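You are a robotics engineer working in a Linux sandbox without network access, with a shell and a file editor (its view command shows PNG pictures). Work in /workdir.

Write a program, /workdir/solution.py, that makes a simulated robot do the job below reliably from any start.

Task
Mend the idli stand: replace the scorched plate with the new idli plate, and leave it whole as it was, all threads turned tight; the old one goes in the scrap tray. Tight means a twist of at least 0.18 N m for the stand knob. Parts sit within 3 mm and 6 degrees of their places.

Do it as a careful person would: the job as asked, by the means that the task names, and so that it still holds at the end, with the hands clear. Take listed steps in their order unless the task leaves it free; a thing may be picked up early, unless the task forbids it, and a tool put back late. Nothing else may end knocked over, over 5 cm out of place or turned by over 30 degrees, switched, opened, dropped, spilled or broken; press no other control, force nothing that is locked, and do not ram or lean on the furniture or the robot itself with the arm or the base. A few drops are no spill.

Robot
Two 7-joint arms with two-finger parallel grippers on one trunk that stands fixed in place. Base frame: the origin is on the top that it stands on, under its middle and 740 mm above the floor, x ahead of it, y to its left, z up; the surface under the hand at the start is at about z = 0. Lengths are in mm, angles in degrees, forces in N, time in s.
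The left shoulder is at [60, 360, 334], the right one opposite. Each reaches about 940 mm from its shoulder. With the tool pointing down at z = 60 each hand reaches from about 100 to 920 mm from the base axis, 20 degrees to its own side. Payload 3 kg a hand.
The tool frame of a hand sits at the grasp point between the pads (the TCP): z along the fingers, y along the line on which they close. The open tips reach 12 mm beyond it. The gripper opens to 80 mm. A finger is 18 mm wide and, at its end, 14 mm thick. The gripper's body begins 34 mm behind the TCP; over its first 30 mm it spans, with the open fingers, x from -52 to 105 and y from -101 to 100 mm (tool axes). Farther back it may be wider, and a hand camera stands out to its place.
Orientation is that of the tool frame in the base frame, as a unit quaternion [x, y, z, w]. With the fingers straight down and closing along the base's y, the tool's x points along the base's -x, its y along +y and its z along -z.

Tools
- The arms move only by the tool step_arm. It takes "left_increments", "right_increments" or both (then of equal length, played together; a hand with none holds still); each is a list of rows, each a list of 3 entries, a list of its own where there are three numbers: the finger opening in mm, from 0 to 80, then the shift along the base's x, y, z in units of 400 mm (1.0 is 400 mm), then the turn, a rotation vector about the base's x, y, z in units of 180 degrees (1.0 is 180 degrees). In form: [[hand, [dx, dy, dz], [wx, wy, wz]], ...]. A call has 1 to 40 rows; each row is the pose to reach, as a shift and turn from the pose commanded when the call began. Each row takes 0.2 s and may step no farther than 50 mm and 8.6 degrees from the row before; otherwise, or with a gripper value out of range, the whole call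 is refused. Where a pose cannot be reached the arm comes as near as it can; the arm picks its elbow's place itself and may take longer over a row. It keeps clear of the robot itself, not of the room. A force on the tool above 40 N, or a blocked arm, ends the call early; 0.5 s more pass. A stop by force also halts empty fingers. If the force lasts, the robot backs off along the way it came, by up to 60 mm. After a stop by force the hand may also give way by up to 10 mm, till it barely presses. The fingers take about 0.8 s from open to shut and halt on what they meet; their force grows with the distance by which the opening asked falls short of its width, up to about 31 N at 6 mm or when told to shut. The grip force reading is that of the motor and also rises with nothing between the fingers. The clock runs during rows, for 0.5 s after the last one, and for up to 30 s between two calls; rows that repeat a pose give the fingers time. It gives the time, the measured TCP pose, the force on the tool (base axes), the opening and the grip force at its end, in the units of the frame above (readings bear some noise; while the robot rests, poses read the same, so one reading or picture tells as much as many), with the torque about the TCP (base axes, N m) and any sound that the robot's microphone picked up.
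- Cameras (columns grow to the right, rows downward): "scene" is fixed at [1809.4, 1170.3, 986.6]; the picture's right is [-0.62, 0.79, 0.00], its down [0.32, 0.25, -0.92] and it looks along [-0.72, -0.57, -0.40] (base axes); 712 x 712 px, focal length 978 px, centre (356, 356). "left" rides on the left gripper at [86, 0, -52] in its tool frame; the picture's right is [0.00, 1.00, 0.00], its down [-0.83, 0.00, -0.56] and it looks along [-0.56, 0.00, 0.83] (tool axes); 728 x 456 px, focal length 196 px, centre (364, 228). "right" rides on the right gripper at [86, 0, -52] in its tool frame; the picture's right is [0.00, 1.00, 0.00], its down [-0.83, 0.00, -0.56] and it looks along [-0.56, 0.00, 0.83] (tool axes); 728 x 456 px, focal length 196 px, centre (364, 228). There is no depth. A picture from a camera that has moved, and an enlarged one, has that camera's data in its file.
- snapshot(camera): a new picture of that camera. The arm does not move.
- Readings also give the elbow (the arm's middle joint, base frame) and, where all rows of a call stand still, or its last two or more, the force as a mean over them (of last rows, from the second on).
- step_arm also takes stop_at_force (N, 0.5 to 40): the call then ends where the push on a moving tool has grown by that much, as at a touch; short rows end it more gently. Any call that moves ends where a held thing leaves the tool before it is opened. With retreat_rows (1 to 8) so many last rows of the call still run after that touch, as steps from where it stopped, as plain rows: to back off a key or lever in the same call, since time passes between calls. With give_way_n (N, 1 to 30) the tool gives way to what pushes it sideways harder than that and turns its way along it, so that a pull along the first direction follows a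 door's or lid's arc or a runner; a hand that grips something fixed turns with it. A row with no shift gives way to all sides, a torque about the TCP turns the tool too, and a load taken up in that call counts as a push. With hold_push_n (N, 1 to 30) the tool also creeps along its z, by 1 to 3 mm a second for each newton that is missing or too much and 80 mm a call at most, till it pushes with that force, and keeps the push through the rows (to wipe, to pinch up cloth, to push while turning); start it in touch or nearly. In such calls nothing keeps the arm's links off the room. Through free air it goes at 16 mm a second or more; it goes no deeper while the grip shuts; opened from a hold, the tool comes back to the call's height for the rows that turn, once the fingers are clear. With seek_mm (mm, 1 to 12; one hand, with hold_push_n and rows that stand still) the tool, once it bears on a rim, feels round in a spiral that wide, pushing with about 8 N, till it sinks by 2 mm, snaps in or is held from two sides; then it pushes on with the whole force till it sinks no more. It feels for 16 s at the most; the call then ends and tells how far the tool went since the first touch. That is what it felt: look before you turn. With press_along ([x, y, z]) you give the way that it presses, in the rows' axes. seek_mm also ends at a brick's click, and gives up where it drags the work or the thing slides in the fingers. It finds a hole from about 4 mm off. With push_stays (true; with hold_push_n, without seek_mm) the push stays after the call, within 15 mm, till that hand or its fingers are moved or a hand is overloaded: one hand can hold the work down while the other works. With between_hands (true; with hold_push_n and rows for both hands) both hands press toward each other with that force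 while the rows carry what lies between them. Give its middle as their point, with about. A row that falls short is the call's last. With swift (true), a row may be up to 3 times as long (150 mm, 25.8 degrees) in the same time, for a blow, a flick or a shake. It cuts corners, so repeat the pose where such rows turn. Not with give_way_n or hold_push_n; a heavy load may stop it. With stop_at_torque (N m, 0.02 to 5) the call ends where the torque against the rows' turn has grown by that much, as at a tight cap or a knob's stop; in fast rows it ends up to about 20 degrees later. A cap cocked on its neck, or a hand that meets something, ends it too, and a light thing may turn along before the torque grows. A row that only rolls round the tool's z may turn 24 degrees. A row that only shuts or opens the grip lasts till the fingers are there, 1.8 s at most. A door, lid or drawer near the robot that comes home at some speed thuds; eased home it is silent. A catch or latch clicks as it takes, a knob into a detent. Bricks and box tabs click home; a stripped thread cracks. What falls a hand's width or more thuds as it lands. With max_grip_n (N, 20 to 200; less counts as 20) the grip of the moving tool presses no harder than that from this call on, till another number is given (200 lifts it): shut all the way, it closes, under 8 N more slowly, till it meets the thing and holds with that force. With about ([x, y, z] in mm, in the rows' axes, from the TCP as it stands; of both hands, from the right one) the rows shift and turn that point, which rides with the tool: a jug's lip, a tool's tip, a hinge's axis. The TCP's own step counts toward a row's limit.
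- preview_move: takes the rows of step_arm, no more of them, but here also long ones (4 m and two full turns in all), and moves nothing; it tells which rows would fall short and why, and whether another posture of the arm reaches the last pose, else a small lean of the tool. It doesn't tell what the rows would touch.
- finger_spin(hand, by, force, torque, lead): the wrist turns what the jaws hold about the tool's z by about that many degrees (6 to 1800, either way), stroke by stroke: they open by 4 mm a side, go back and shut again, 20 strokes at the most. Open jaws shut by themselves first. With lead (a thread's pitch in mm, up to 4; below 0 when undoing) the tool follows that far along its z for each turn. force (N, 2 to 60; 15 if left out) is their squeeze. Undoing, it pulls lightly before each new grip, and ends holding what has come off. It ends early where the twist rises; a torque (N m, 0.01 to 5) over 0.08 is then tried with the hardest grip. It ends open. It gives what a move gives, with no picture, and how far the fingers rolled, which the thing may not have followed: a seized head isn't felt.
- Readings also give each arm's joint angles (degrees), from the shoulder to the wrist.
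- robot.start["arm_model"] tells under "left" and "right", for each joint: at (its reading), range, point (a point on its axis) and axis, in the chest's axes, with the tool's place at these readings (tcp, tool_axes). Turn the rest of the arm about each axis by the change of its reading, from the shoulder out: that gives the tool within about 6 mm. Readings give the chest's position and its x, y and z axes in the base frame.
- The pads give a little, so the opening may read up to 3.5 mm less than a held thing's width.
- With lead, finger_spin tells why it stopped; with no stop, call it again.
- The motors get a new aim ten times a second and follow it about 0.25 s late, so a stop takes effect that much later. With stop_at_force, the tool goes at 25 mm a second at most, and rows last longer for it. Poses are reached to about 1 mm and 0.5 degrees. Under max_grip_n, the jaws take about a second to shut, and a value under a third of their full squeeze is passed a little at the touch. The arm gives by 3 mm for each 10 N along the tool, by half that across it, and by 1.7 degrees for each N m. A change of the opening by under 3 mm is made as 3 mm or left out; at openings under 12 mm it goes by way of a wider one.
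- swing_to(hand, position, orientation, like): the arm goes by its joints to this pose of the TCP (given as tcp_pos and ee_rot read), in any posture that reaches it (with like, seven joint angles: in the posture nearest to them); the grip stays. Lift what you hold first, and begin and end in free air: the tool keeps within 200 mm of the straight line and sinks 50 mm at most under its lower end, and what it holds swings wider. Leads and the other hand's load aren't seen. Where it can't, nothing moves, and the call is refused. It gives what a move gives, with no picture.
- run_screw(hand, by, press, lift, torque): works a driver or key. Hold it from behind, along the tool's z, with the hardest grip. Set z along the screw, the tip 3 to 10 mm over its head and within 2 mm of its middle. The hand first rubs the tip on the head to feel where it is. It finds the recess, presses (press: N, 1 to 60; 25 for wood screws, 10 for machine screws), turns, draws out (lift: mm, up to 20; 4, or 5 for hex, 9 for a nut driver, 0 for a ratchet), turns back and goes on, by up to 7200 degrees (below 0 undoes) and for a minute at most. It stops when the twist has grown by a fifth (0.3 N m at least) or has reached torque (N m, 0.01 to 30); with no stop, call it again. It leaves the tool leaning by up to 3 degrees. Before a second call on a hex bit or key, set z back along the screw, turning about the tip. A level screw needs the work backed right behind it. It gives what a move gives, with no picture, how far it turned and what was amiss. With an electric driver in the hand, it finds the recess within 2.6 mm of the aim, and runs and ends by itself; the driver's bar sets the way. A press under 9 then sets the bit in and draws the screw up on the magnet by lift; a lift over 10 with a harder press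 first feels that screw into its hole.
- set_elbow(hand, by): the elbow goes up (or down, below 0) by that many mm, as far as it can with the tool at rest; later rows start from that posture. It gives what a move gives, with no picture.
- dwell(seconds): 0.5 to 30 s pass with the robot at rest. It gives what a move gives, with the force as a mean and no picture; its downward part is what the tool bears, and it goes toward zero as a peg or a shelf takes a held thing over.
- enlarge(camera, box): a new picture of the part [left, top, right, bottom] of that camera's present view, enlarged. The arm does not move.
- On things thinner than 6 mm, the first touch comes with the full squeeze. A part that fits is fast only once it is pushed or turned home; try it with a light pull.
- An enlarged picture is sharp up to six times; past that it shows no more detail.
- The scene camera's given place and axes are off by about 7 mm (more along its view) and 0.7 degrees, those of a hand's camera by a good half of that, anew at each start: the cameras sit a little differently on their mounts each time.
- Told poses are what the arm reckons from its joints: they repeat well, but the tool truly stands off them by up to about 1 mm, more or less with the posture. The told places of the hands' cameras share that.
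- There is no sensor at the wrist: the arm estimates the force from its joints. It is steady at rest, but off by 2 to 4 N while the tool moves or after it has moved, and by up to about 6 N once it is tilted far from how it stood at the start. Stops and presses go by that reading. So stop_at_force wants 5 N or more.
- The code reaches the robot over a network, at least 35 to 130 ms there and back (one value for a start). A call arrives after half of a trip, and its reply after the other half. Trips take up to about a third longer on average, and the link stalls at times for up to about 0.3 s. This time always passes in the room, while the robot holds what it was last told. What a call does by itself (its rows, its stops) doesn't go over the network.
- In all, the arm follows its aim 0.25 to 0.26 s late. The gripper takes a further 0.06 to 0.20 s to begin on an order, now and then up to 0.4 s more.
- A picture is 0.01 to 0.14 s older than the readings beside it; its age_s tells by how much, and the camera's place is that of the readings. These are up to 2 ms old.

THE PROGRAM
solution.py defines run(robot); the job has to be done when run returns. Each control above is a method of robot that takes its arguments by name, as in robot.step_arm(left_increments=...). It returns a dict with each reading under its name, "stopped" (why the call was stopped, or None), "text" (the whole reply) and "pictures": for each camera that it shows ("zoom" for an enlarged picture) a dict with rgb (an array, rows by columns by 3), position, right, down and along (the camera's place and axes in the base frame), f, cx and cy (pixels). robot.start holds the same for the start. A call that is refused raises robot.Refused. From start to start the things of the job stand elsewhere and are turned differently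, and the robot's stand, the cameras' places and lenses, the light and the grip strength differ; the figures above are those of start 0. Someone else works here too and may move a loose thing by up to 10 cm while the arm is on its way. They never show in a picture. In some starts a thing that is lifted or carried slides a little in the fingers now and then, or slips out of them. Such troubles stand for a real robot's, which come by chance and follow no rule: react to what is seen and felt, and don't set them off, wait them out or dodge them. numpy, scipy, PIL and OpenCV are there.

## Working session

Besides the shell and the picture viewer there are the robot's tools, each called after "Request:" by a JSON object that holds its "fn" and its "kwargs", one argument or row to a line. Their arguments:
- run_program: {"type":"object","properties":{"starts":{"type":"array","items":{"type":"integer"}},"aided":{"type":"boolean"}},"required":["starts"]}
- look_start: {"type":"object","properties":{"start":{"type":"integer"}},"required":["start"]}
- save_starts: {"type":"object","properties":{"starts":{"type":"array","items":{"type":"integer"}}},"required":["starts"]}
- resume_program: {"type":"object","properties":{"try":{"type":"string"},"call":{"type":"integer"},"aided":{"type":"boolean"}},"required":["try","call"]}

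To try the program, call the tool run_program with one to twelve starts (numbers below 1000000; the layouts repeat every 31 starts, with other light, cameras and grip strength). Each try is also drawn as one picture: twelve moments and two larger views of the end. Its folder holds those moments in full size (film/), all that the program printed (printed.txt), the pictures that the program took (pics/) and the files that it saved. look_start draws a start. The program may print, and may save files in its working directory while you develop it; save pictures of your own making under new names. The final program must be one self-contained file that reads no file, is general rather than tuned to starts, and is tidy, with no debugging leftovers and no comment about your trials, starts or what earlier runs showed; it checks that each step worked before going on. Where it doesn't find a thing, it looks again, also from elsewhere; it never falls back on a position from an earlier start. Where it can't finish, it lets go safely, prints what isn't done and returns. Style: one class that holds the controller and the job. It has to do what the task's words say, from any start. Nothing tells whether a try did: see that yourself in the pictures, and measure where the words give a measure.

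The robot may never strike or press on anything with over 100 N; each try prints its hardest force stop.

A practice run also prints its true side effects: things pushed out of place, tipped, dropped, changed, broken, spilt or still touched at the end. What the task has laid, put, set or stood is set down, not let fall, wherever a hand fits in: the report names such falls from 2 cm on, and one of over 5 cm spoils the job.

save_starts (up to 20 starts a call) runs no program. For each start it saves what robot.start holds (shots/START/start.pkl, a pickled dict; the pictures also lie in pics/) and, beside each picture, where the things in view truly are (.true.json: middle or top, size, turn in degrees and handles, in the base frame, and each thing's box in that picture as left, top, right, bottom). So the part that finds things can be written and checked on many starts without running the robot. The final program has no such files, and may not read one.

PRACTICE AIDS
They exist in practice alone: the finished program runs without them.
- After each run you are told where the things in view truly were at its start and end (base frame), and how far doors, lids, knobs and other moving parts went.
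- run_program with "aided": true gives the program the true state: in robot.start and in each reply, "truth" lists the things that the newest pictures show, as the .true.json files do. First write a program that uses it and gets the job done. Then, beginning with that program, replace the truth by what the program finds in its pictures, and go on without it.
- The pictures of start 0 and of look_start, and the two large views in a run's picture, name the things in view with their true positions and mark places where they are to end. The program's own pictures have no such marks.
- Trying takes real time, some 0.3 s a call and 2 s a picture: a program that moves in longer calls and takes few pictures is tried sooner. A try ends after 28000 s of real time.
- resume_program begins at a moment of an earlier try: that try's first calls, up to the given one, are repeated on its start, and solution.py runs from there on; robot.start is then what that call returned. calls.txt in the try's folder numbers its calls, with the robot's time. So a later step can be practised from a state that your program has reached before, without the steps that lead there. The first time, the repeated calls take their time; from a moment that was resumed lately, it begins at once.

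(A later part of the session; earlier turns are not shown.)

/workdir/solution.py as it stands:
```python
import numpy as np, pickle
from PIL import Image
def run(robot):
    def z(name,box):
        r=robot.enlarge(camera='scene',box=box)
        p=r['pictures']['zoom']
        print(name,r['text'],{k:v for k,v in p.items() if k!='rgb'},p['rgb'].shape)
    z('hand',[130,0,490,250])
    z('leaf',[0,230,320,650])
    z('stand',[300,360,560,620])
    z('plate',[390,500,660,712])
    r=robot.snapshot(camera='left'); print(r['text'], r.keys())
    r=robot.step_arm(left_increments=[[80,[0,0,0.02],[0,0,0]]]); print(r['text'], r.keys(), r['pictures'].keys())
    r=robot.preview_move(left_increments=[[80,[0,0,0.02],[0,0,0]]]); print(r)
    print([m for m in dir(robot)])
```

View /workdir/pics/a.png

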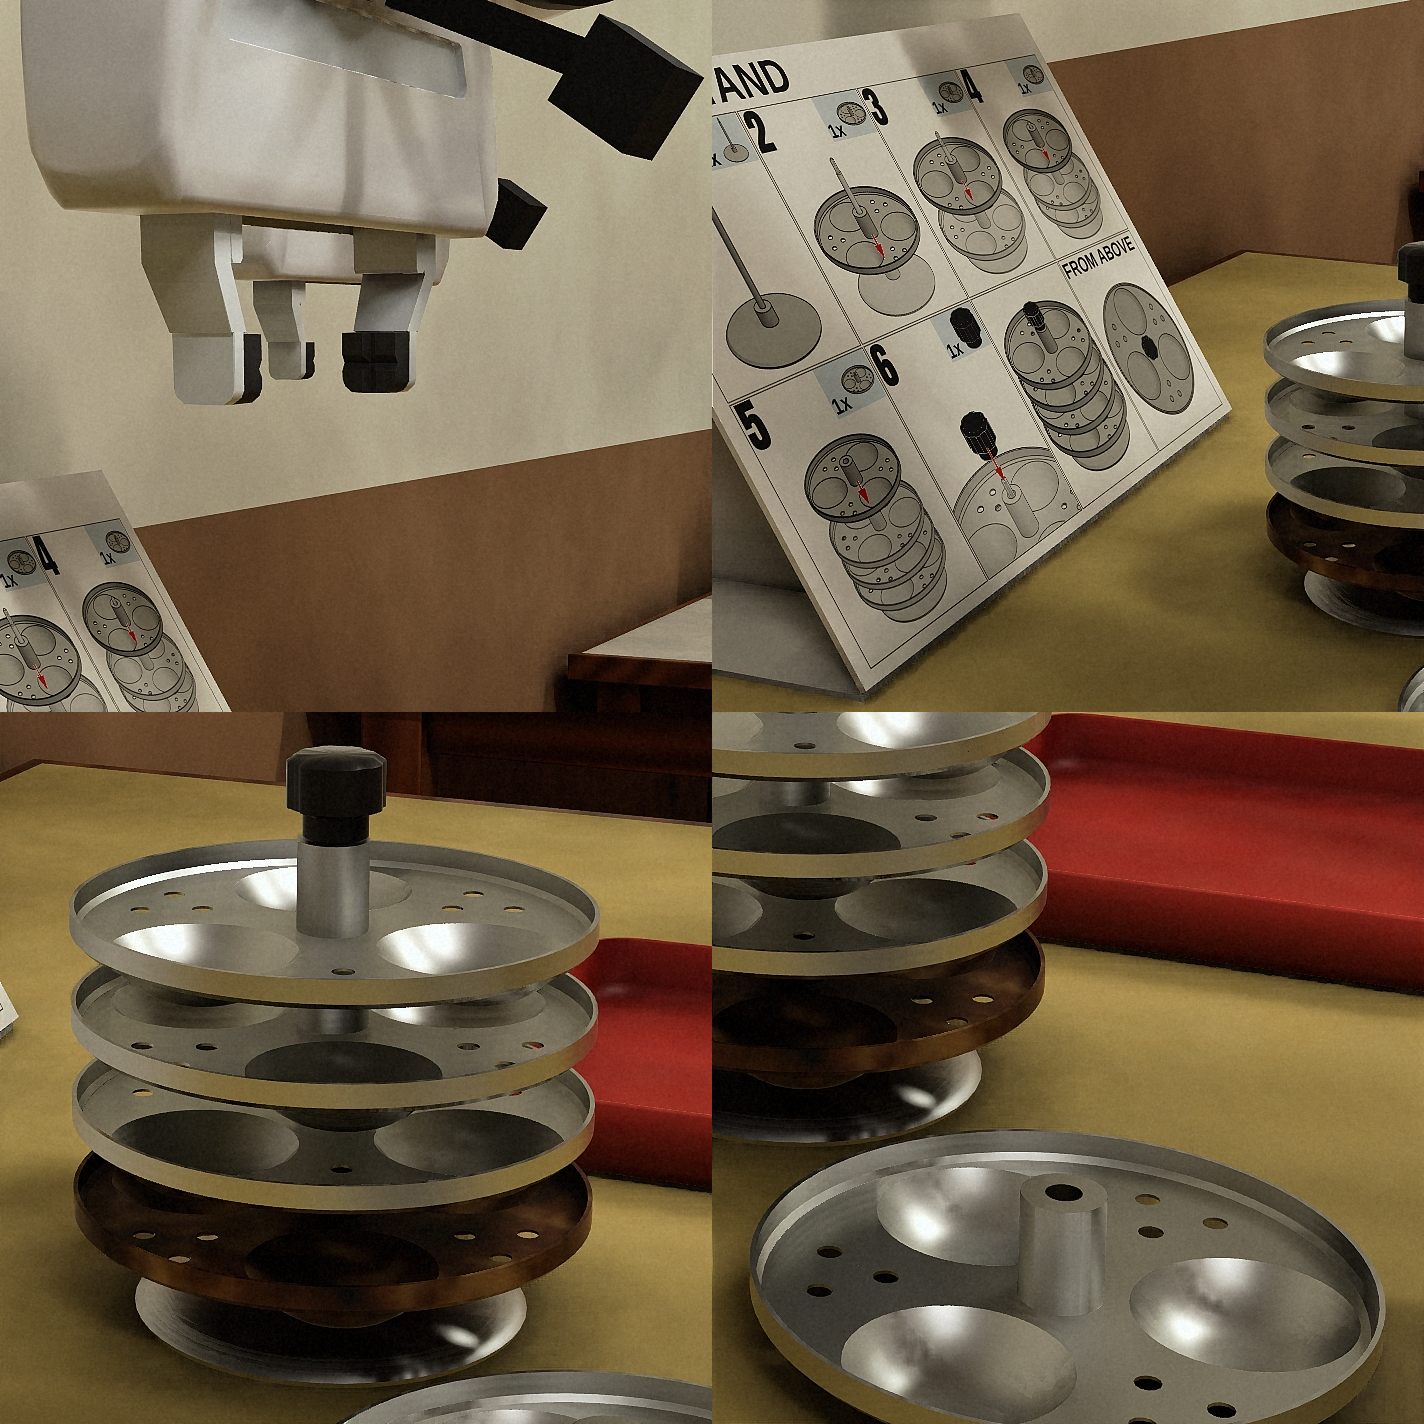

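```bash
mkdir -p /workdir/dev; cd /workdir; cat > dev/lib.py <<'E'
import numpy as np, pickle, math
from scipy.spatial.transform import Rotation as Rot
DOWN=np.array([[-1,0,0],[0,1,0],[0,0,-1.]])
def Rz(a): return Rot.from_euler('z',a,degrees=True).as_matrix()
def Ry(a): return Rot.from_euler('y',a,degrees=True).as_matrix()
def Rx(a): return Rot.from_euler('x',a,degrees=True).as_matrix()
class C:
    def __init__(s,robot):
        s.r=robot; s.st=dict(robot.start); s.open={h:s.st.get(h+'_gripper_width',80) for h in('left','right')}
        s.open={h:min(80,v) for h,v in s.open.items()}
    def call(s,name,**k):
        r=getattr(s.r,name)(**k); s.st.update({a:b for a,b in r.items() if a not in('pictures',)}); return r
    def pos(s,h): return np.array(s.st[h+'_tcp_pos'],float)
    def rot(s,h): return Rot.from_quat(s.st[h+'_ee_rot']).as_matrix()
    def f(s,h): return np.array(s.st[h+'_wrist_force'],float)
    def show(s,h,tag=''):
        print(tag,h,'t',s.st['time_s'],'p',s.pos(h),'q',s.st[h+'_ee_rot'],'F',s.f(h),'M',s.st[h+'_moment'],'w',s.st[h+'_gripper_width'],'gf',s.st[h+'_gripper_force'],'stop',s.st['stopped'])
    def go(s,h,p=None,R=None,w=None,step=30,ang=8,hold=0,**k):
        if w is not None: s.open[h]=w
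        for _ in range(5):
            p0,R0=s.pos(h),s.rot(h)
            d=np.zeros(3) if p is None else np.array(p,float)-p0
            rv=np.zeros(3) if R is None else Rot.from_matrix(R@R0.T).as_rotvec(degrees=True)
            n=max(1,int(math.ceil(max(np.linalg.norm(d)/step,np.linalg.norm(rv)/ang))))
            rows=[[s.open[h],list(d*i/n/400),list(rv*i/n/180)] for i in range(1,n+1)]
            rows+= [rows[-1]]*hold
            r=s.call('step_arm',**{h+'_increments':rows[:40]},**k)
            if n<=40 or r['stopped']: return r
    def grip(s,h,w,**k):
        s.open[h]=w
        return s.call('step_arm',**{h+'_increments':[[w,[0,0,0],[0,0,0]]]},**k)
    def snap(s,c): return s.r.snapshot(camera=c)['pictures'][c]
    def zoom(s,c,box): return s.r.enlarge(camera=c,box=[int(b) for b in box])['pictures']['zoom']
    def zoom_at(s,cam,P,half):
        c=s.snap(cam) if cam!='scene' else s.r.start['pictures']['scene'] if 'scene' in s.r.start['pictures'] else s.snap('scene')
        v=np.array(P)-c['position']; z=v@c['along']; u=c['cx']+c['f']*(v@c['right'])/z; w=c['cy']+c['f']*(v@c['down'])/z; k=c['f']*half/z
        H,W=c['rgb'].shape[:2]
        return s.zoom(cam,[max(0,u-k),max(0,w-k),min(W,u+k),min(H,w+k)])
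E
cat > dev/e1.py <<'E'
def run(robot):
    import os; print(os.getcwd())
    c=C(robot)
    cam=robot.start['pictures']['scene']['position']
    P=np.array([300,470,200.]); v=cam-P; a=math.degrees(math.atan2(v[1],v[0]))-90
    R=Rz(a)@DOWN
    c.go('left',P,R); c.go('left',P,R); c.show('left')
    c.zoom_at('scene',P+[-20,0,60],110)
    c.go('left',P,Rz(a+90)@DOWN,w=20); c.go('left',P,Rz(a+90)@DOWN); c.show('left')
    c.zoom_at('scene',P+[0,0,60],120)
    c.zoom_at('scene',P+[0,0,15],35)
    c.go('left',P,Rz(a-90)@DOWN,w=0); c.go('left',P,Rz(a-90)@DOWN); c.show('left')
    c.zoom_at('scene',P+[0,0,60],120)
    c.go('left',P,Rz(a+25)@DOWN,w=80); c.show('left')
    c.zoom_at('scene',P+[0,0,15],45)
E
cat dev/lib.py dev/e1.py > solution.py
```

```text
(no output)
```

Request:
{"fn": "run_program", "kwargs": {
  "starts": [3]
}}

```text
start 3: the program ran to its end; ended at 18 s after 12 calls; force stops 0; side effects: none; picture: runs/006_start3/film.png
truly, at the start (base frame, mm): idli stand foot middle [369.0, 232.0, 82.0], turned -36.0 degrees; idli plate middle [245.0, 368.0, 21.0], turned -78.0 degrees; idli plate middle [369.0, 232.0, 69.0], turned 24.0 degrees; idli plate middle [368.0, 232.0, 99.0], turned -36.0 degrees; idli plate middle [369.0, 232.0, 129.0], turned 24.0 degrees; stand knob middle [369.0, 232.0, 163.0], turned -36.0 degrees; scorched plate middle [369.0, 232.0, 39.0], turned -36.0 degrees; scrap top [270.0, -13.0, 4.0], turned -89.0 degrees; idli stand leaflet middle [660.0, 242.0, 133.0], turned -85.0 degrees; scrap tray middle [270.0, -13.0, 14.0], turned -89.0 degrees
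truly, at the end (base frame, mm): idli stand foot middle [369.0, 232.0, 82.0], turned -36.0 degrees; idli plate middle [245.0, 368.0, 21.0], turned -78.0 degrees; idli plate middle [369.0, 232.0, 69.0], turned 24.0 degrees; idli plate middle [368.0, 232.0, 99.0], turned -36.0 degrees; idli plate middle [369.0, 232.0, 129.0], turned 24.0 degrees; stand knob middle [369.0, 232.0, 163.0], turned -36.0 degrees; scorched plate middle [369.0, 232.0, 39.0], turned -36.0 degrees; scrap top [270.0, -13.0, 4.0], turned -89.0 degrees; idli stand leaflet middle [660.0, 242.0, 133.0], turned -85.0 degrees; scrap tray middle [270.0, -13.0, 14.0], turned -89.0 degrees
/workdir/runs/006_start3
 left t 3.2 p [300.5 470.2 200.2] q [-0.194, 0.981, -0.001, 0.0] F [0.8 0.7 0.2] M [0.0, 0.09, 0.05] w 80.1 gf 0.1 stop None
 left t 7.6 p [300.5 469.5 200. ] q [0.831, -0.556, 0.0, 0.0] F [ 0.3 -0.9 -0.4] M [0.22, 0.1, -0.02] w 19.6 gf 0.0 stop None
 left t 13.9 p [300.1 470.1 200.2] q [0.556, 0.831, 0.002, -0.001] F [ 0.3  0.2 -1. ] M [0.07, 0.03, -0.03] w 0.0 gf 28.5 stop None
 left t 17.7 p [299.8 470.  199.5] q [-0.408, 0.913, 0.002, 0.003] F [ 0.3 -0.2 -0.2] M [0.12, 0.04, -0.03] w 80.1 gf 0.0 stop None
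```

```bash
cd /workdir; cat > dev/util.py <<'E'
import numpy as np, json, cv2
from PIL import Image
from scipy.spatial.transform import Rotation as Rot
def load(f):
    c={k:(np.array(v) if isinstance(v,list) else v) for k,v in json.load(open(f[:-4]+'.json')).items()}
    c['rgb']=np.array(Image.open(f).convert('RGB')); return c
def proj(c,P):
    v=np.asarray(P,float)-c['position']; z=v@c['along']
    return np.stack([c['cx']+c['f']*(v@c['right'])/z,c['cy']+c['f']*(v@c['down'])/z],-1)
def plane(c,O,a,b,ra,rb,s=4,grid=10):
    A,B=np.meshgrid(np.arange(ra[0]*s,ra[1]*s)/s,np.arange(rb[0]*s,rb[1]*s)/s)
    uv=proj(c,np.array(O)+A[...,None]*np.array(a)+B[...,None]*np.array(b)).astype(np.float32)-0.5
    im=cv2.remap(c['rgb'],uv[...,0],uv[...,1],cv2.INTER_CUBIC)
    if grid:
        o=im.copy()
        for x in range(-(-ra[0]//grid)*grid,ra[1],grid):
            cv2.line(o,(int((x-ra[0])*s),0),(int((x-ra[0])*s),im.shape[0]),(0,255,255) if x else (255,0,0),1)
        for y in range(-(-rb[0]//grid)*grid,rb[1],grid):
            cv2.line(o,(0,int((y-rb[0])*s)),(im.shape[1],int((y-rb[0])*s)),(0,255,255) if y else (255,0,0),1)
        im=cv2.addWeighted(im,.65,o,.35,0)
        for x in range(-(-ra[0]//grid)*grid,ra[1],grid): cv2.putText(im,str(x),(int((x-ra[0])*s),12),0,.35,(0,0,255),1)
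        for y in range(-(-rb[0]//grid)*grid,rb[1],grid): cv2.putText(im,str(y),(0,int((y-rb[0])*s)),0,.35,(0,0,255),1)
    return im
def montage(ims,cols,f):
    h=max(i.shape[0] for i in ims); w=max(i.shape[1] for i in ims); rows=-(-len(ims)//cols)
    M=np.zeros((h*rows,w*cols,3),np.uint8)
    for k,i in enumerate(ims):
        if i.ndim==2: i=np.dstack([i]*3)
        M[k//cols*h:k//cols*h+i.shape[0],k%cols*w:k%cols*w+i.shape[1]]=i
    Image.fromarray(M).save(f)
E
ls runs/006_start3/pics; python3 -c "
import sys; sys.path.insert(0,'dev')
from util import *; import glob
fs=sorted(glob.glob('runs/006_start3/pics/*zoom.png')); cs=[load(f) for f in fs]
R=Rot.from_quat([-0.194, 0.981, -0.001, 0.0]).as_matrix()
a=plane(cs[0],[300.5,470.2,200.2],R[:,0],R[:,2],(-80,130),(-150,40),4)
R=Rot.from_quat([0.831, -0.556, 0.0, 0.0]).as_matrix()
b=plane(cs[1],[300.5,469.5,200],R[:,1],R[:,2],(-110,110),(-150,40),4)
c=plane(cs[2],[300.5,469.5,200],R[:,1],R[:,2],(-40,40),(-50,25),10,5)
R=Rot.from_quat([0.556, 0.831, 0.002, -0.001]).as_matrix()
d=plane(cs[3],[300.1,470.1,200.2],R[:,1],R[:,2],(-110,110),(-150,40),4)
montage([a,b,c,d],2,'pics/a.png')
"
```

```text
000_left.json
000_left.png
000_right.json
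000_right.png
000_scene.json
000_scene.png
003_zoom.json
003_zoom.png
007_zoom.json
007_zoom.png
008_zoom.json
008_zoom.png
012_zoom.json
012_zoom.png
014_zoom.json
014_zoom.png
```

View /workdir/pics/a.png

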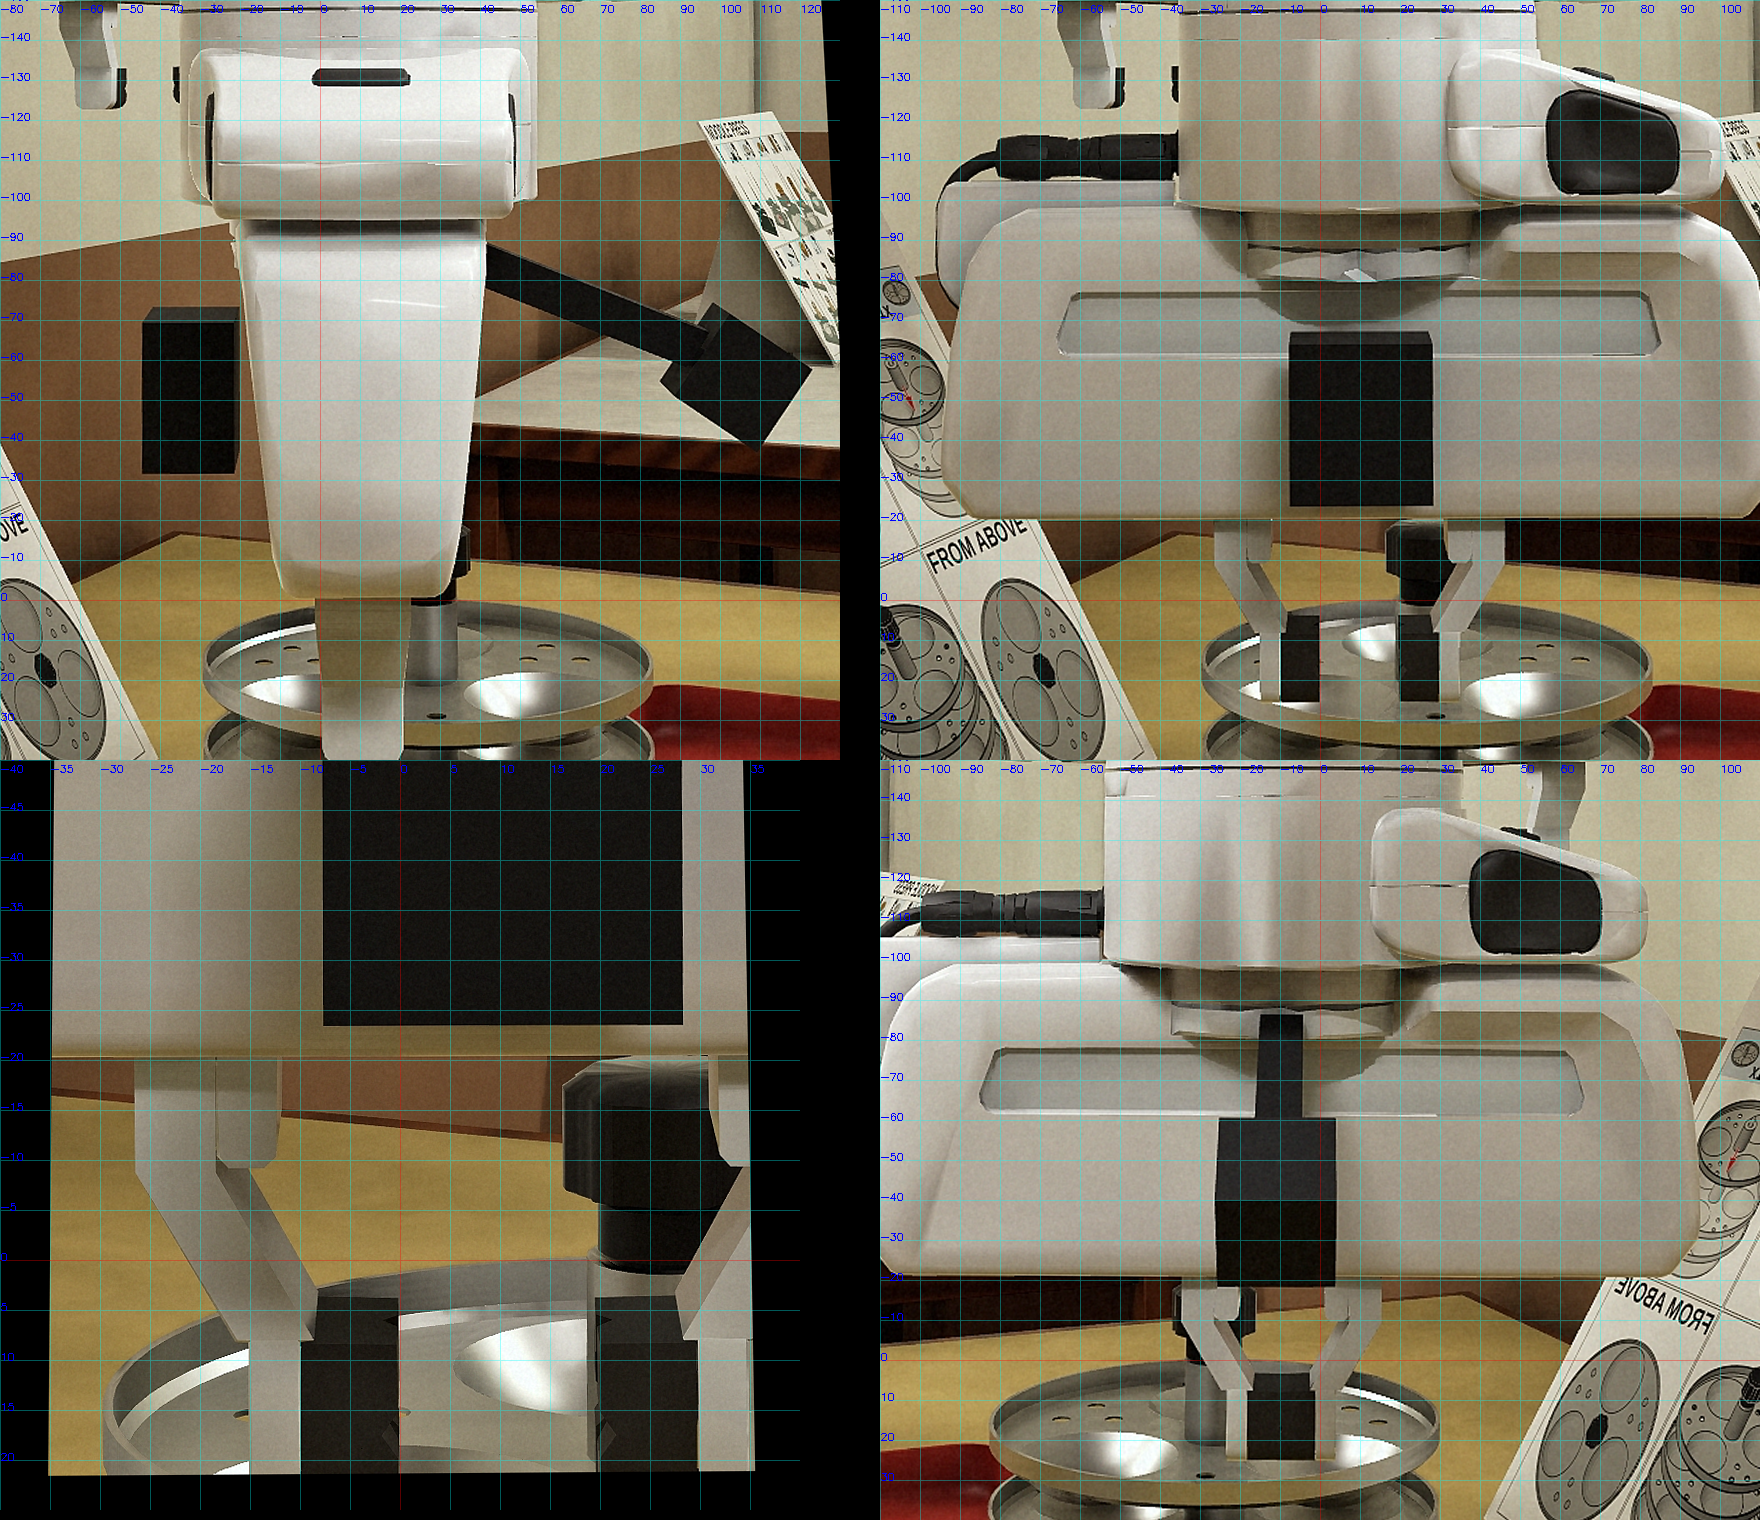

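```bash
cd /workdir; cat >> dev/lib.py <<'E'
    def truth(s,cam='scene',only=None):
        r=s.r.snapshot(camera=cam); s.pic=r['pictures'][cam]
        T=r['truth']; T=T['things'] if isinstance(T,dict) else T
        print('   TRUTH',' | '.join('%s %s y%s t%s'%(t['name'][-5:],t.get('centre',t.get('top')),t['yaw'],t.get('tilt')) for t in T if 'scrap' not in t['name'] and 'leaf' not in t['name']))
        return T
E
cat > dev/e2.py <<'E'
def run(robot):
    c=C(robot); h='left'
    print(robot.start['truth'])
    c.go('right',[350,-400,350],DOWN)
    S=np.array([369,232,0.])
    c.go(h,S+[0,0,260],DOWN,w=50); c.go(h,S+[0,0,260],DOWN); c.snap(h)
    c.go(h,S+[0,0,171],DOWN,step=15); c.go(h,S+[0,0,171],DOWN); c.show(h); c.truth()
    c.grip(h,0); c.show(h,'gripped'); c.truth()
    c.call('dwell',seconds=0.5); c.show(h,'dwell')
    for a in (2,4,6,9,12,16,25,40):
        c.go(h,None,Rz(a)@DOWN,ang=3,hold=2); c.show(h,'turn%d'%a); c.truth()
    r=c.call('finger_spin',hand=h,by=-720,force=30,lead=-1.25); print(r['text']); c.truth()
    c.zoom_at('scene',S+[0,0,160],40)
E
cat dev/lib.py dev/e2.py > solution.py
```

```text
(no output)
```

Request:
{"fn": "run_program", "kwargs": {
  "starts": [3],
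  "aided": true
}}

```text
start 3: the program ran to its end; ended at 88 s after 29 calls; force stops 0; side effects: none; picture: runs/007_start3/film.png
truly, at the start (base frame, mm): idli stand foot middle [369.0, 232.0, 82.0], turned -36.0 degrees; idli plate middle [245.0, 368.0, 21.0], turned -78.0 degrees; idli plate middle [369.0, 232.0, 69.0], turned 24.0 degrees; idli plate middle [368.0, 232.0, 99.0], turned -36.0 degrees; idli plate middle [369.0, 232.0, 129.0], turned 24.0 degrees; stand knob middle [369.0, 232.0, 163.0], turned -36.0 degrees; scorched plate middle [369.0, 232.0, 39.0], turned -36.0 degrees; scrap top [270.0, -13.0, 4.0], turned -89.0 degrees; idli stand leaflet middle [660.0, 242.0, 133.0], turned -85.0 degrees; scrap tray middle [270.0, -13.0, 14.0], turned -89.0 degrees
truly, at the end (base frame, mm): idli stand foot middle [368.0, 231.0, 82.0], turned -33.0 degrees; idli plate middle [245.0, 368.0, 21.0], turned -78.0 degrees; idli plate middle [368.0, 231.0, 69.0], turned 27.0 degrees; idli plate middle [368.0, 232.0, 99.0], turned -33.0 degrees; idli plate middle [368.0, 232.0, 129.0], turned 27.0 degrees; stand knob middle [368.0, 231.0, 165.0], turned 4.0 degrees; scorched plate middle [368.0, 231.0, 39.0], turned -33.0 degrees; scrap top [270.0, -13.0, 4.0], turned -89.0 degrees; idli stand leaflet middle [660.0, 242.0, 133.0], turned -85.0 degrees; scrap tray middle [270.0, -13.0, 14.0], turned -89.0 degrees
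2.0, 69.0] y24.0 t0 | plate [368.0, 232.0, 99.0] y-36.0 t0 | plate [369.0, 232.0, 129.0] y25.0 t0 |  knob [368.0, 231.0, 163.0] y-24.0 t0 | plate [368.0, 231.0, 39.0] y-36.0 t0
turn16 left t 21.5 p [369.  231.9 171.2] q [-0.141, 0.99, 0.0, 0.0] F [0.4 0.9 0. ] M [0.03, -0.04, 0.08] w 28.1 gf 37.1 stop None
   TRUTH  foot [368.0, 231.0, 82.0] y-36.0 t0 | plate [245.0, 368.0, 21.0] y-78.0 t0 | plate [368.0, 232.0, 69.0] y24.0 t0 | plate [368.0, 232.0, 99.0] y-36.0 t0 | plate [369.0, 232.0, 129.0] y25.0 t0 |  knob [368.0, 231.0, 163.0] y-20.0 t0 | plate [368.0, 231.0, 39.0] y-36.0 t0
turn25 left t 23.2 p [369.  232.  171.2] q [-0.214, 0.977, 0.0, 0.0] F [ 0.1  0.6 -0.4] M [0.06, 0.04, 0.0] w 28.1 gf 36.8 stop None
   TRUTH  foot [368.0, 231.0, 82.0] y-36.0 t0 | plate [245.0, 368.0, 21.0] y-78.0 t0 | plate [368.0, 232.0, 69.0] y24.0 t0 | plate [368.0, 232.0, 99.0] y-36.0 t0 | plate [369.0, 232.0, 129.0] y25.0 t0 |  knob [368.0, 231.0, 163.0] y-12.0 t0 | plate [368.0, 231.0, 39.0] y-36.0 t0
turn40 left t 25.7 p [368.9 232.1 171.2] q [-0.343, 0.939, 0.0, 0.0] F [0.5 0.5 1. ] M [-0.06, 0.03, 0.11] w 28.1 gf 36.9 stop None
   TRUTH  foot [368.0, 231.0, 82.0] y-36.0 t0 | plate [245.0, 368.0, 21.0] y-78.0 t0 | plate [368.0, 232.0, 69.0] y24.0 t0 | plate [368.0, 232.0, 99.0] y-35.0 t0 | plate [369.0, 232.0, 129.0] y25.0 t0 |  knob [368.0, 231.0, 163.0] y4.0 t0 | plate [368.0, 231.0, 39.0] y-36.0 t0
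time_s: 87.4
left_tcp_pos: [368.7, 231.4, 173.2]
left_ee_rot: [-0.346, 0.938, 0.002, -0.006]
left_wrist_force: [0.5, 0.1, 1.1]
left_mean force: [0.5, 0.05, 1.1]
left_moment: [0.04, 0.06, -0.04]
left_gripper_width: 44.2
left_gripper_force: 0.1
left_joint angles: [-2.9, -21.9, 29.7, 166.3, 19.3, 35.2, 49.4]
left_elbow: [10.8, 317.0, 654.0]
right_tcp_pos: [349.9, -399.8, 350.0]
right_ee_rot: [0.0, 1.0, 0.0, 0.0]
right_wrist_force: [-1.5, -1.5, 1.7]
right_mean force: [-1.47, -1.54, 1.64]
right_moment: [0.24, 0.03, -0.13]
right_gripper_width: 80.1
right_gripper_force: 0.0
right_joint angles: [14.1, -52.0, -18.8, 157.6, -15.3, 73.4, 6.8]
right_elbow: [-127.9, -434.9, 589.9]
chest position: [-0.1, -0.1, 334.1]
chest axes: [[1.0, 0.0, 0.0], [0.0, 1.0, 0.0], [0.0, 0.0, 1.0]]
fingers rolled: -720.0
strokes: 5
   TRUTH  foot [368.0, 231.0, 82.0] y-33.0 t0 | plate [245.0, 368.0, 21.0] y-78.0 t0 | plate [368.0, 231.0, 69.0] y27.0 t0 | plate [368.0, 232.0, 99.0] y-33.0 t0 | plate [368.0, 232.0, 129.0] y27.0 t0 |  knob [368.0, 231.0, 165.0] y4.0 t0 | plate [368.0, 231.0, 39.0] y-33.0 t0
```

```bash
cd /workdir; cut -c1-330 runs/007_start3/printed.txt | head -24 | sed 's/plate \[245[^|]*|//'; ls runs/007_start3/pics | head -50; cat runs/007_start3/calls.txt
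```

```text
[{'name': 'idli stand foot', 'centre': [369.0, 232.0, 82.0], 'size': [122.0, 122.0, 164.0], 'yaw': -36.0, 'tilt': 0, 'foot_top_z': [0.0, 164.0]}, {'name': 'idli plate', 'centre': [245.0, 368.0, 21.0], 'size': [157.0, 157.0, 42.0], 'yaw': -78.0, 'tilt': 0, 'foot_top_z': [0.0, 42.0], 'handles': [[245.0, 368.0, 32.0]]}, {'name': 'i
 left t 10.4 p [369.4 231.6 171.2] q [-0.001, 1.0, 0.0, -0.001] F [ 0.5  1.1 -0.2] M [0.04, 0.04, 0.16] w 50.0 gf 0.1 stop None
   TRUTH  foot [369.0, 232.0, 82.0] y-36.0 t0 |  plate [369.0, 232.0, 69.0] y24.0 t0 | plate [368.0, 232.0, 99.0] y-36.0 t0 | plate [369.0, 232.0, 129.0] y24.0 t0 |  knob [369.0, 232.0, 163.0] y-36.0 t0 | plate [369.0, 232.0, 39.0] y-36.0 t0
gripped left t 11.8 p [369.3 231.8 171.1] q [-0.001, 1.0, -0.001, -0.001] F [0.6 1.3 0.2] M [0.08, 0.05, 0.16] w 28.1 gf 36.8 stop None
   TRUTH  foot [369.0, 232.0, 82.0] y-36.0 t0 |  plate [369.0, 232.0, 69.0] y24.0 t0 | plate [368.0, 232.0, 99.0] y-36.0 t0 | plate [369.0, 232.0, 129.0] y24.0 t0 |  knob [369.0, 231.0, 163.0] y-36.0 t0 | plate [369.0, 232.0, 39.0] y-36.0 t0
dwell left t 13.0 p [369.3 231.8 171.1] q [-0.001, 1.0, -0.001, -0.001] F [0.5 1.4 0.2] M [0.07, 0.05, 0.16] w 28.1 gf 37.0 stop None
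turn2 left t 14.2 p [369.1 231.8 171.1] q [-0.015, 1.0, 0.0, 0.0] F [0.5 0.4 0.7] M [0.19, 0.03, 0.05] w 28.1 gf 36.7 stop None
   TRUTH  foot [368.0, 231.0, 82.0] y-36.0 t0 |  plate [368.0, 232.0, 69.0] y24.0 t0 | plate [368.0, 232.0, 99.0] y-36.0 t0 | plate [369.0, 232.0, 129.0] y24.0 t0 |  knob [368.0, 231.0, 163.0] y-34.0 t0 | plate [368.0, 231.0, 39.0] y-36.0 t0
turn4 left t 15.6 p [369.1 231.8 171.1] q [-0.037, 0.999, 0.0, 0.0] F [-0.4 -0.1  2. ] M [0.2, -0.12, 0.01] w 28.1 gf 37.0 stop None
   TRUTH  foot [368.0, 231.0, 82.0] y-36.0 t0 |  plate [368.0, 232.0, 69.0] y24.0 t0 | plate [368.0, 232.0, 99.0] y-36.0 t0 | plate [369.0, 232.0, 129.0] y24.0 t0 |  knob [368.0, 231.0, 163.0] y-32.0 t0 | plate [368.0, 231.0, 39.0] y-36.0 t0
turn6 left t 17.0 p [369.1 231.8 171.1] q [-0.052, 0.999, 0.0, 0.0] F [ 0.9 -0.2  0.2] M [0.12, 0.0, -0.01] w 28.1 gf 36.7 stop None
   TRUTH  foot [368.0, 231.0, 82.0] y-36.0 t0 |  plate [368.0, 232.0, 69.0] y24.0 t0 | plate [368.0, 232.0, 99.0] y-36.0 t0 | plate [369.0, 232.0, 129.0] y24.0 t0 |  knob [368.0, 231.0, 163.0] y-30.0 t0 | plate [368.0, 231.0, 39.0] y-36.0 t0
turn9 left t 18.6 p [369.  231.9 171.1] q [-0.079, 0.997, 0.0, 0.0] F [-0.2  0.2 -0.3] M [0.1, -0.08, 0.04] w 28.1 gf 36.9 stop None
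   TRUTH  foot [368.0, 231.0, 82.0] y-36.0 t0 |  plate [368.0, 232.0, 69.0] y24.0 t0 | plate [368.0, 232.0, 99.0] y-36.0 t0 | plate [369.0, 232.0, 129.0] y24.0 t0 |  knob [368.0, 231.0, 163.0] y-27.0 t0 | plate [368.0, 231.0, 39.0] y-36.0 t0
turn12 left t 19.9 p [369.  231.9 171.2] q [-0.104, 0.995, 0.0, 0.0] F [0.6 0.3 0.7] M [0.11, -0.04, 0.06] w 28.1 gf 37.1 stop None
   TRUTH  foot [368.0, 231.0, 82.0] y-36.0 t0 |  plate [368.0, 232.0, 69.0] y24.0 t0 | plate [368.0, 232.0, 99.0] y-36.0 t0 | plate [369.0, 232.0, 129.0] y25.0 t0 |  knob [368.0, 231.0, 163.0] y-24.0 t0 | plate [368.0, 231.0, 39.0] y-36.0 t0
turn16 left t 21.5 p [369.  231.9 171.2] q [-0.141, 0.99, 0.0, 0.0] F [0.4 0.9 0. ] M [0.03, -0.04, 0.08] w 28.1 gf 37.1 stop None
   TRUTH  foot [368.0, 231.0, 82.0] y-36.0 t0 |  plate [368.0, 232.0, 69.0] y24.0 t0 | plate [368.0, 232.0, 99.0] y-36.0 t0 | plate [369.0, 232.0, 129.0] y25.0 t0 |  knob [368.0, 231.0, 163.0] y-20.0 t0 | plate [368.0, 231.0, 39.0] y-36.0 t0
turn25 left t 23.2 p [369.  232.  171.2] q [-0.214, 0.977, 0.0, 0.0] F [ 0.1  0.6 -0.4] M [0.06, 0.04, 0.0] w 28.1 gf 36.8 stop None
   TRUTH  foot [368.0, 231.0, 82.0] y-36.0 t0 |  plate [368.0, 232.0, 69.0] y24.0 t0 | plate [368.0, 232.0, 99.0] y-36.0 t0 | plate [369.0, 232.0, 129.0] y25.0 t0 |  knob [368.0, 231.0, 163.0] y-12.0 t0 | plate [368.0, 231.0, 39.0] y-36.0 t0
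turn40 left t 25.7 p [368.9 232.1 171.2] q [-0.343, 0.939, 0.0, 0.0] F [0.5 0.5 1. ] M [-0.06, 0.03, 0.11] w 28.1 gf 36.9 stop None
   TRUTH  foot [368.0, 231.0, 82.0] y-36.0 t0 |  plate [368.0, 232.0, 69.0] y24.0 t0 | plate [368.0, 232.0, 99.0] y-35.0 t0 | plate [369.0, 232.0, 129.0] y25.0 t0 |  knob [368.0, 231.0, 163.0] y4.0 t0 | plate [368.0, 231.0, 39.0] y-36.0 t0
time_s: 87.4
left_tcp_pos: [368.7, 231.4, 173.2]
000_left.json
000_left.png
000_right.json
000_right.png
000_scene.json
000_scene.png
005_left.json
005_left.png
008_scene.json
008_scene.png
010_scene.json
010_scene.png
013_scene.json
013_scene.png
015_scene.json
015_scene.png
017_scene.json
017_scene.png
019_scene.json
019_scene.png
021_scene.json
021_scene.png
023_scene.json
023_scene.png
025_scene.json
025_scene.png
027_scene.json
027_scene.png
030_scene.json
030_scene.png
031_zoom.json
031_zoom.png
1 4.2 s step_arm
2 6.8 s step_arm
3 7.7 s step_arm
4 7.8 s snapshot
5 9.6 s step_arm
6 10.4 s step_arm
7 10.5 s snapshot
8 11.8 s step_arm
9 11.9 s snapshot
10 13.0 s dwell
11 14.2 s step_arm
12 14.4 s snapshot
13 15.6 s step_arm
14 15.8 s snapshot
15 17.0 s step_arm
16 17.1 s snapshot
17 18.6 s step_arm
18 18.7 s snapshot
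19 19.9 s step_arm
20 20.0 s snapshot
21 21.5 s step_arm
22 21.6 s snapshot
23 23.2 s step_arm
24 23.3 s snapshot
25 25.7 s step_arm
26 25.9 s snapshot
27 87.4 s finger_spin
28 87.5 s snapshot
29 87.6 s enlarge
```

View /workdir/runs/007_start3/film.png

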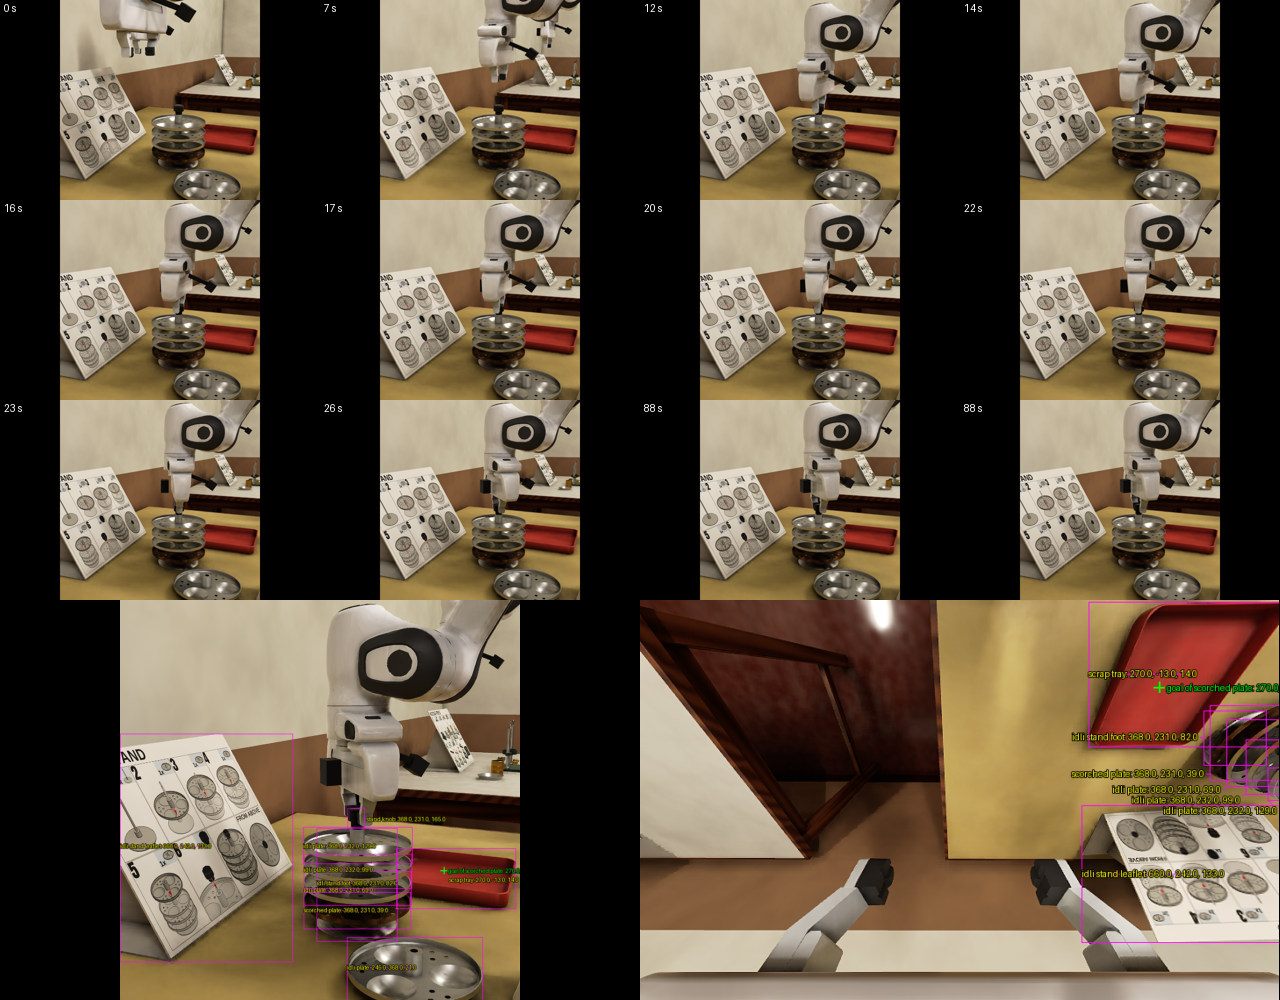

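```bash
cd /workdir; cat > dev/e3.py <<'E'
def run(robot):
    c=C(robot); h='left'
    S=np.array([368,231,0.])
    for i in range(6):
        r=c.call('finger_spin',hand=h,by=-720,force=20,lead=-1.0); c.show(h); print([l for l in r['text'].split('\n') if not l.startswith(('left_','right_','chest'))]); T=c.truth()
        if c.st[h+'_gripper_width']<32: break
    c.zoom_at('scene',S+[0,0,160],40)
    c.open[h]=0
    c.go(h,c.pos(h)+[0,0,25],step=5); c.show(h); c.truth()
    c.zoom_at('scene',S+[0,0,175],40)
    c.snap(h)
E
cat dev/lib.py dev/e3.py > solution.py
```

```text
(no output)
```

Request:
{"fn": "resume_program", "kwargs": {
  "try": "runs/007_start3",
  "call": 27,
  "aided": true
}}

```text
start 3: the program ran to its end; ended at 212 s after 11 calls; force stops 0; side effects: is knob is still touched; picture: runs/008_start3/film.png
truly, at the start (base frame, mm): idli stand foot middle [369.0, 232.0, 82.0], turned -36.0 degrees; idli plate middle [245.0, 368.0, 21.0], turned -78.0 degrees; idli plate middle [369.0, 232.0, 69.0], turned 24.0 degrees; idli plate middle [368.0, 232.0, 99.0], turned -36.0 degrees; idli plate middle [369.0, 232.0, 129.0], turned 24.0 degrees; stand knob middle [369.0, 232.0, 163.0], turned -36.0 degrees; scorched plate middle [369.0, 232.0, 39.0], turned -36.0 degrees; scrap top [270.0, -13.0, 4.0], turned -89.0 degrees; idli stand leaflet middle [660.0, 242.0, 133.0], turned -85.0 degrees; scrap tray middle [270.0, -13.0, 14.0], turned -89.0 degrees
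truly, at the end (base frame, mm): idli stand foot middle [368.0, 230.0, 82.0], turned -31.0 degrees; idli plate middle [245.0, 368.0, 21.0], turned -78.0 degrees; idli plate middle [368.0, 230.0, 69.0], turned 29.0 degrees; idli plate middle [368.0, 231.0, 99.0], turned -31.0 degrees; idli plate middle [368.0, 231.0, 129.0], turned 29.0 degrees; stand knob middle [368.0, 230.0, 199.0], turned 5.0 degrees; scorched plate middle [368.0, 230.0, 39.0], turned -31.0 degrees; scrap top [270.0, -13.0, 4.0], turned -89.0 degrees; idli stand leaflet middle [660.0, 242.0, 133.0], turned -85.0 degrees; scrap tray middle [270.0, -13.0, 14.0], turned -89.0 degrees
 left t 148.7 p [368.6 231.  174.8] q [-0.346, 0.938, -0.003, -0.006] F [-0.4  0.5 -1.1] M [0.09, -0.04, -0.13] w 44.5 gf 0.1 stop None
['time_s: 148.7', 'fingers rolled: -720.0', 'strokes: 5']
   TRUTH  foot [368.0, 231.0, 82.0] y-32.0 t0 | plate [245.0, 368.0, 21.0] y-78.0 t0 | plate [368.0, 231.0, 69.0] y28.0 t0 | plate [368.0, 231.0, 99.0] y-32.0 t0 | plate [368.0, 232.0, 129.0] y28.0 t0 |  knob [368.0, 231.0, 167.0] y4.0 t0 | plate [368.0, 231.0, 39.0] y-32.0 t0
 left t 209.1 p [368.1 230.3 181.6] q [-0.349, 0.937, -0.007, -0.005] F [ 0.3  0.3 -1.3] M [0.07, -0.02, -0.17] w 28.2 gf 18.4 stop it has come off its thread and is still held
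['time_s: 209.1', 'fingers rolled: -720.0', 'strokes: 5', 'stopped: it has come off its thread and is still held']
   TRUTH  foot [368.0, 230.0, 82.0] y-31.0 t0 | plate [245.0, 368.0, 21.0] y-78.0 t0 | plate [368.0, 230.0, 69.0] y29.0 t0 | plate [368.0, 231.0, 99.0] y-31.0 t0 | plate [368.0, 231.0, 129.0] y29.0 t0 |  knob [368.0, 230.0, 174.0] y5.0 t1 | plate [368.0, 230.0, 39.0] y-31.0 t0
 left t 211.2 p [367.7 230.3 206.4] q [-0.349, 0.937, -0.008, -0.006] F [ 0.6  1.3 -2.1] M [0.02, -0.09, -0.2] w 28.2 gf 36.0 stop None
   TRUTH  foot [368.0, 230.0, 82.0] y-31.0 t0 | plate [245.0, 368.0, 21.0] y-78.0 t0 | plate [368.0, 230.0, 69.0] y29.0 t0 | plate [368.0, 231.0, 99.0] y-31.0 t0 | plate [368.0, 231.0, 129.0] y29.0 t0 |  knob [368.0, 230.0, 199.0] y5.0 t1 | plate [368.0, 230.0, 39.0] y-31.0 t0
```

```bash
cd /workdir; ls runs
```

```text
002_start1
005_start3
006_start3
007_start3
008_start3
```

```bash
cd /workdir; ls runs runs/008_start3/pics; python3 -c "
import sys; sys.path.insert(0,'dev')
from util import *; import glob
fs=sorted(glob.glob('runs/008_start3/pics/*zoom.png'))+sorted(glob.glob('runs/008_start3/pics/*left.png'))[-1:]+['runs/007_start3/pics/005_left.png']; print(fs)
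montage([load(f)['rgb'] for f in fs[-4:]],2,'pics/a.png')
"
```

```text
runs:
002_start1
005_start3
006_start3
007_start3
008_start3

runs/008_start3/pics:
036_scene.json
036_scene.png
039_scene.json
039_scene.png
040_scene.json
040_scene.png
041_zoom.json
041_zoom.png
043_scene.json
043_scene.png
044_scene.json
044_scene.png
045_zoom.json
045_zoom.png
046_left.json
046_left.png
['runs/008_start3/pics/041_zoom.png', 'runs/008_start3/pics/045_zoom.png', 'runs/008_start3/pics/046_left.png', 'runs/007_start3/pics/005_left.png']
```

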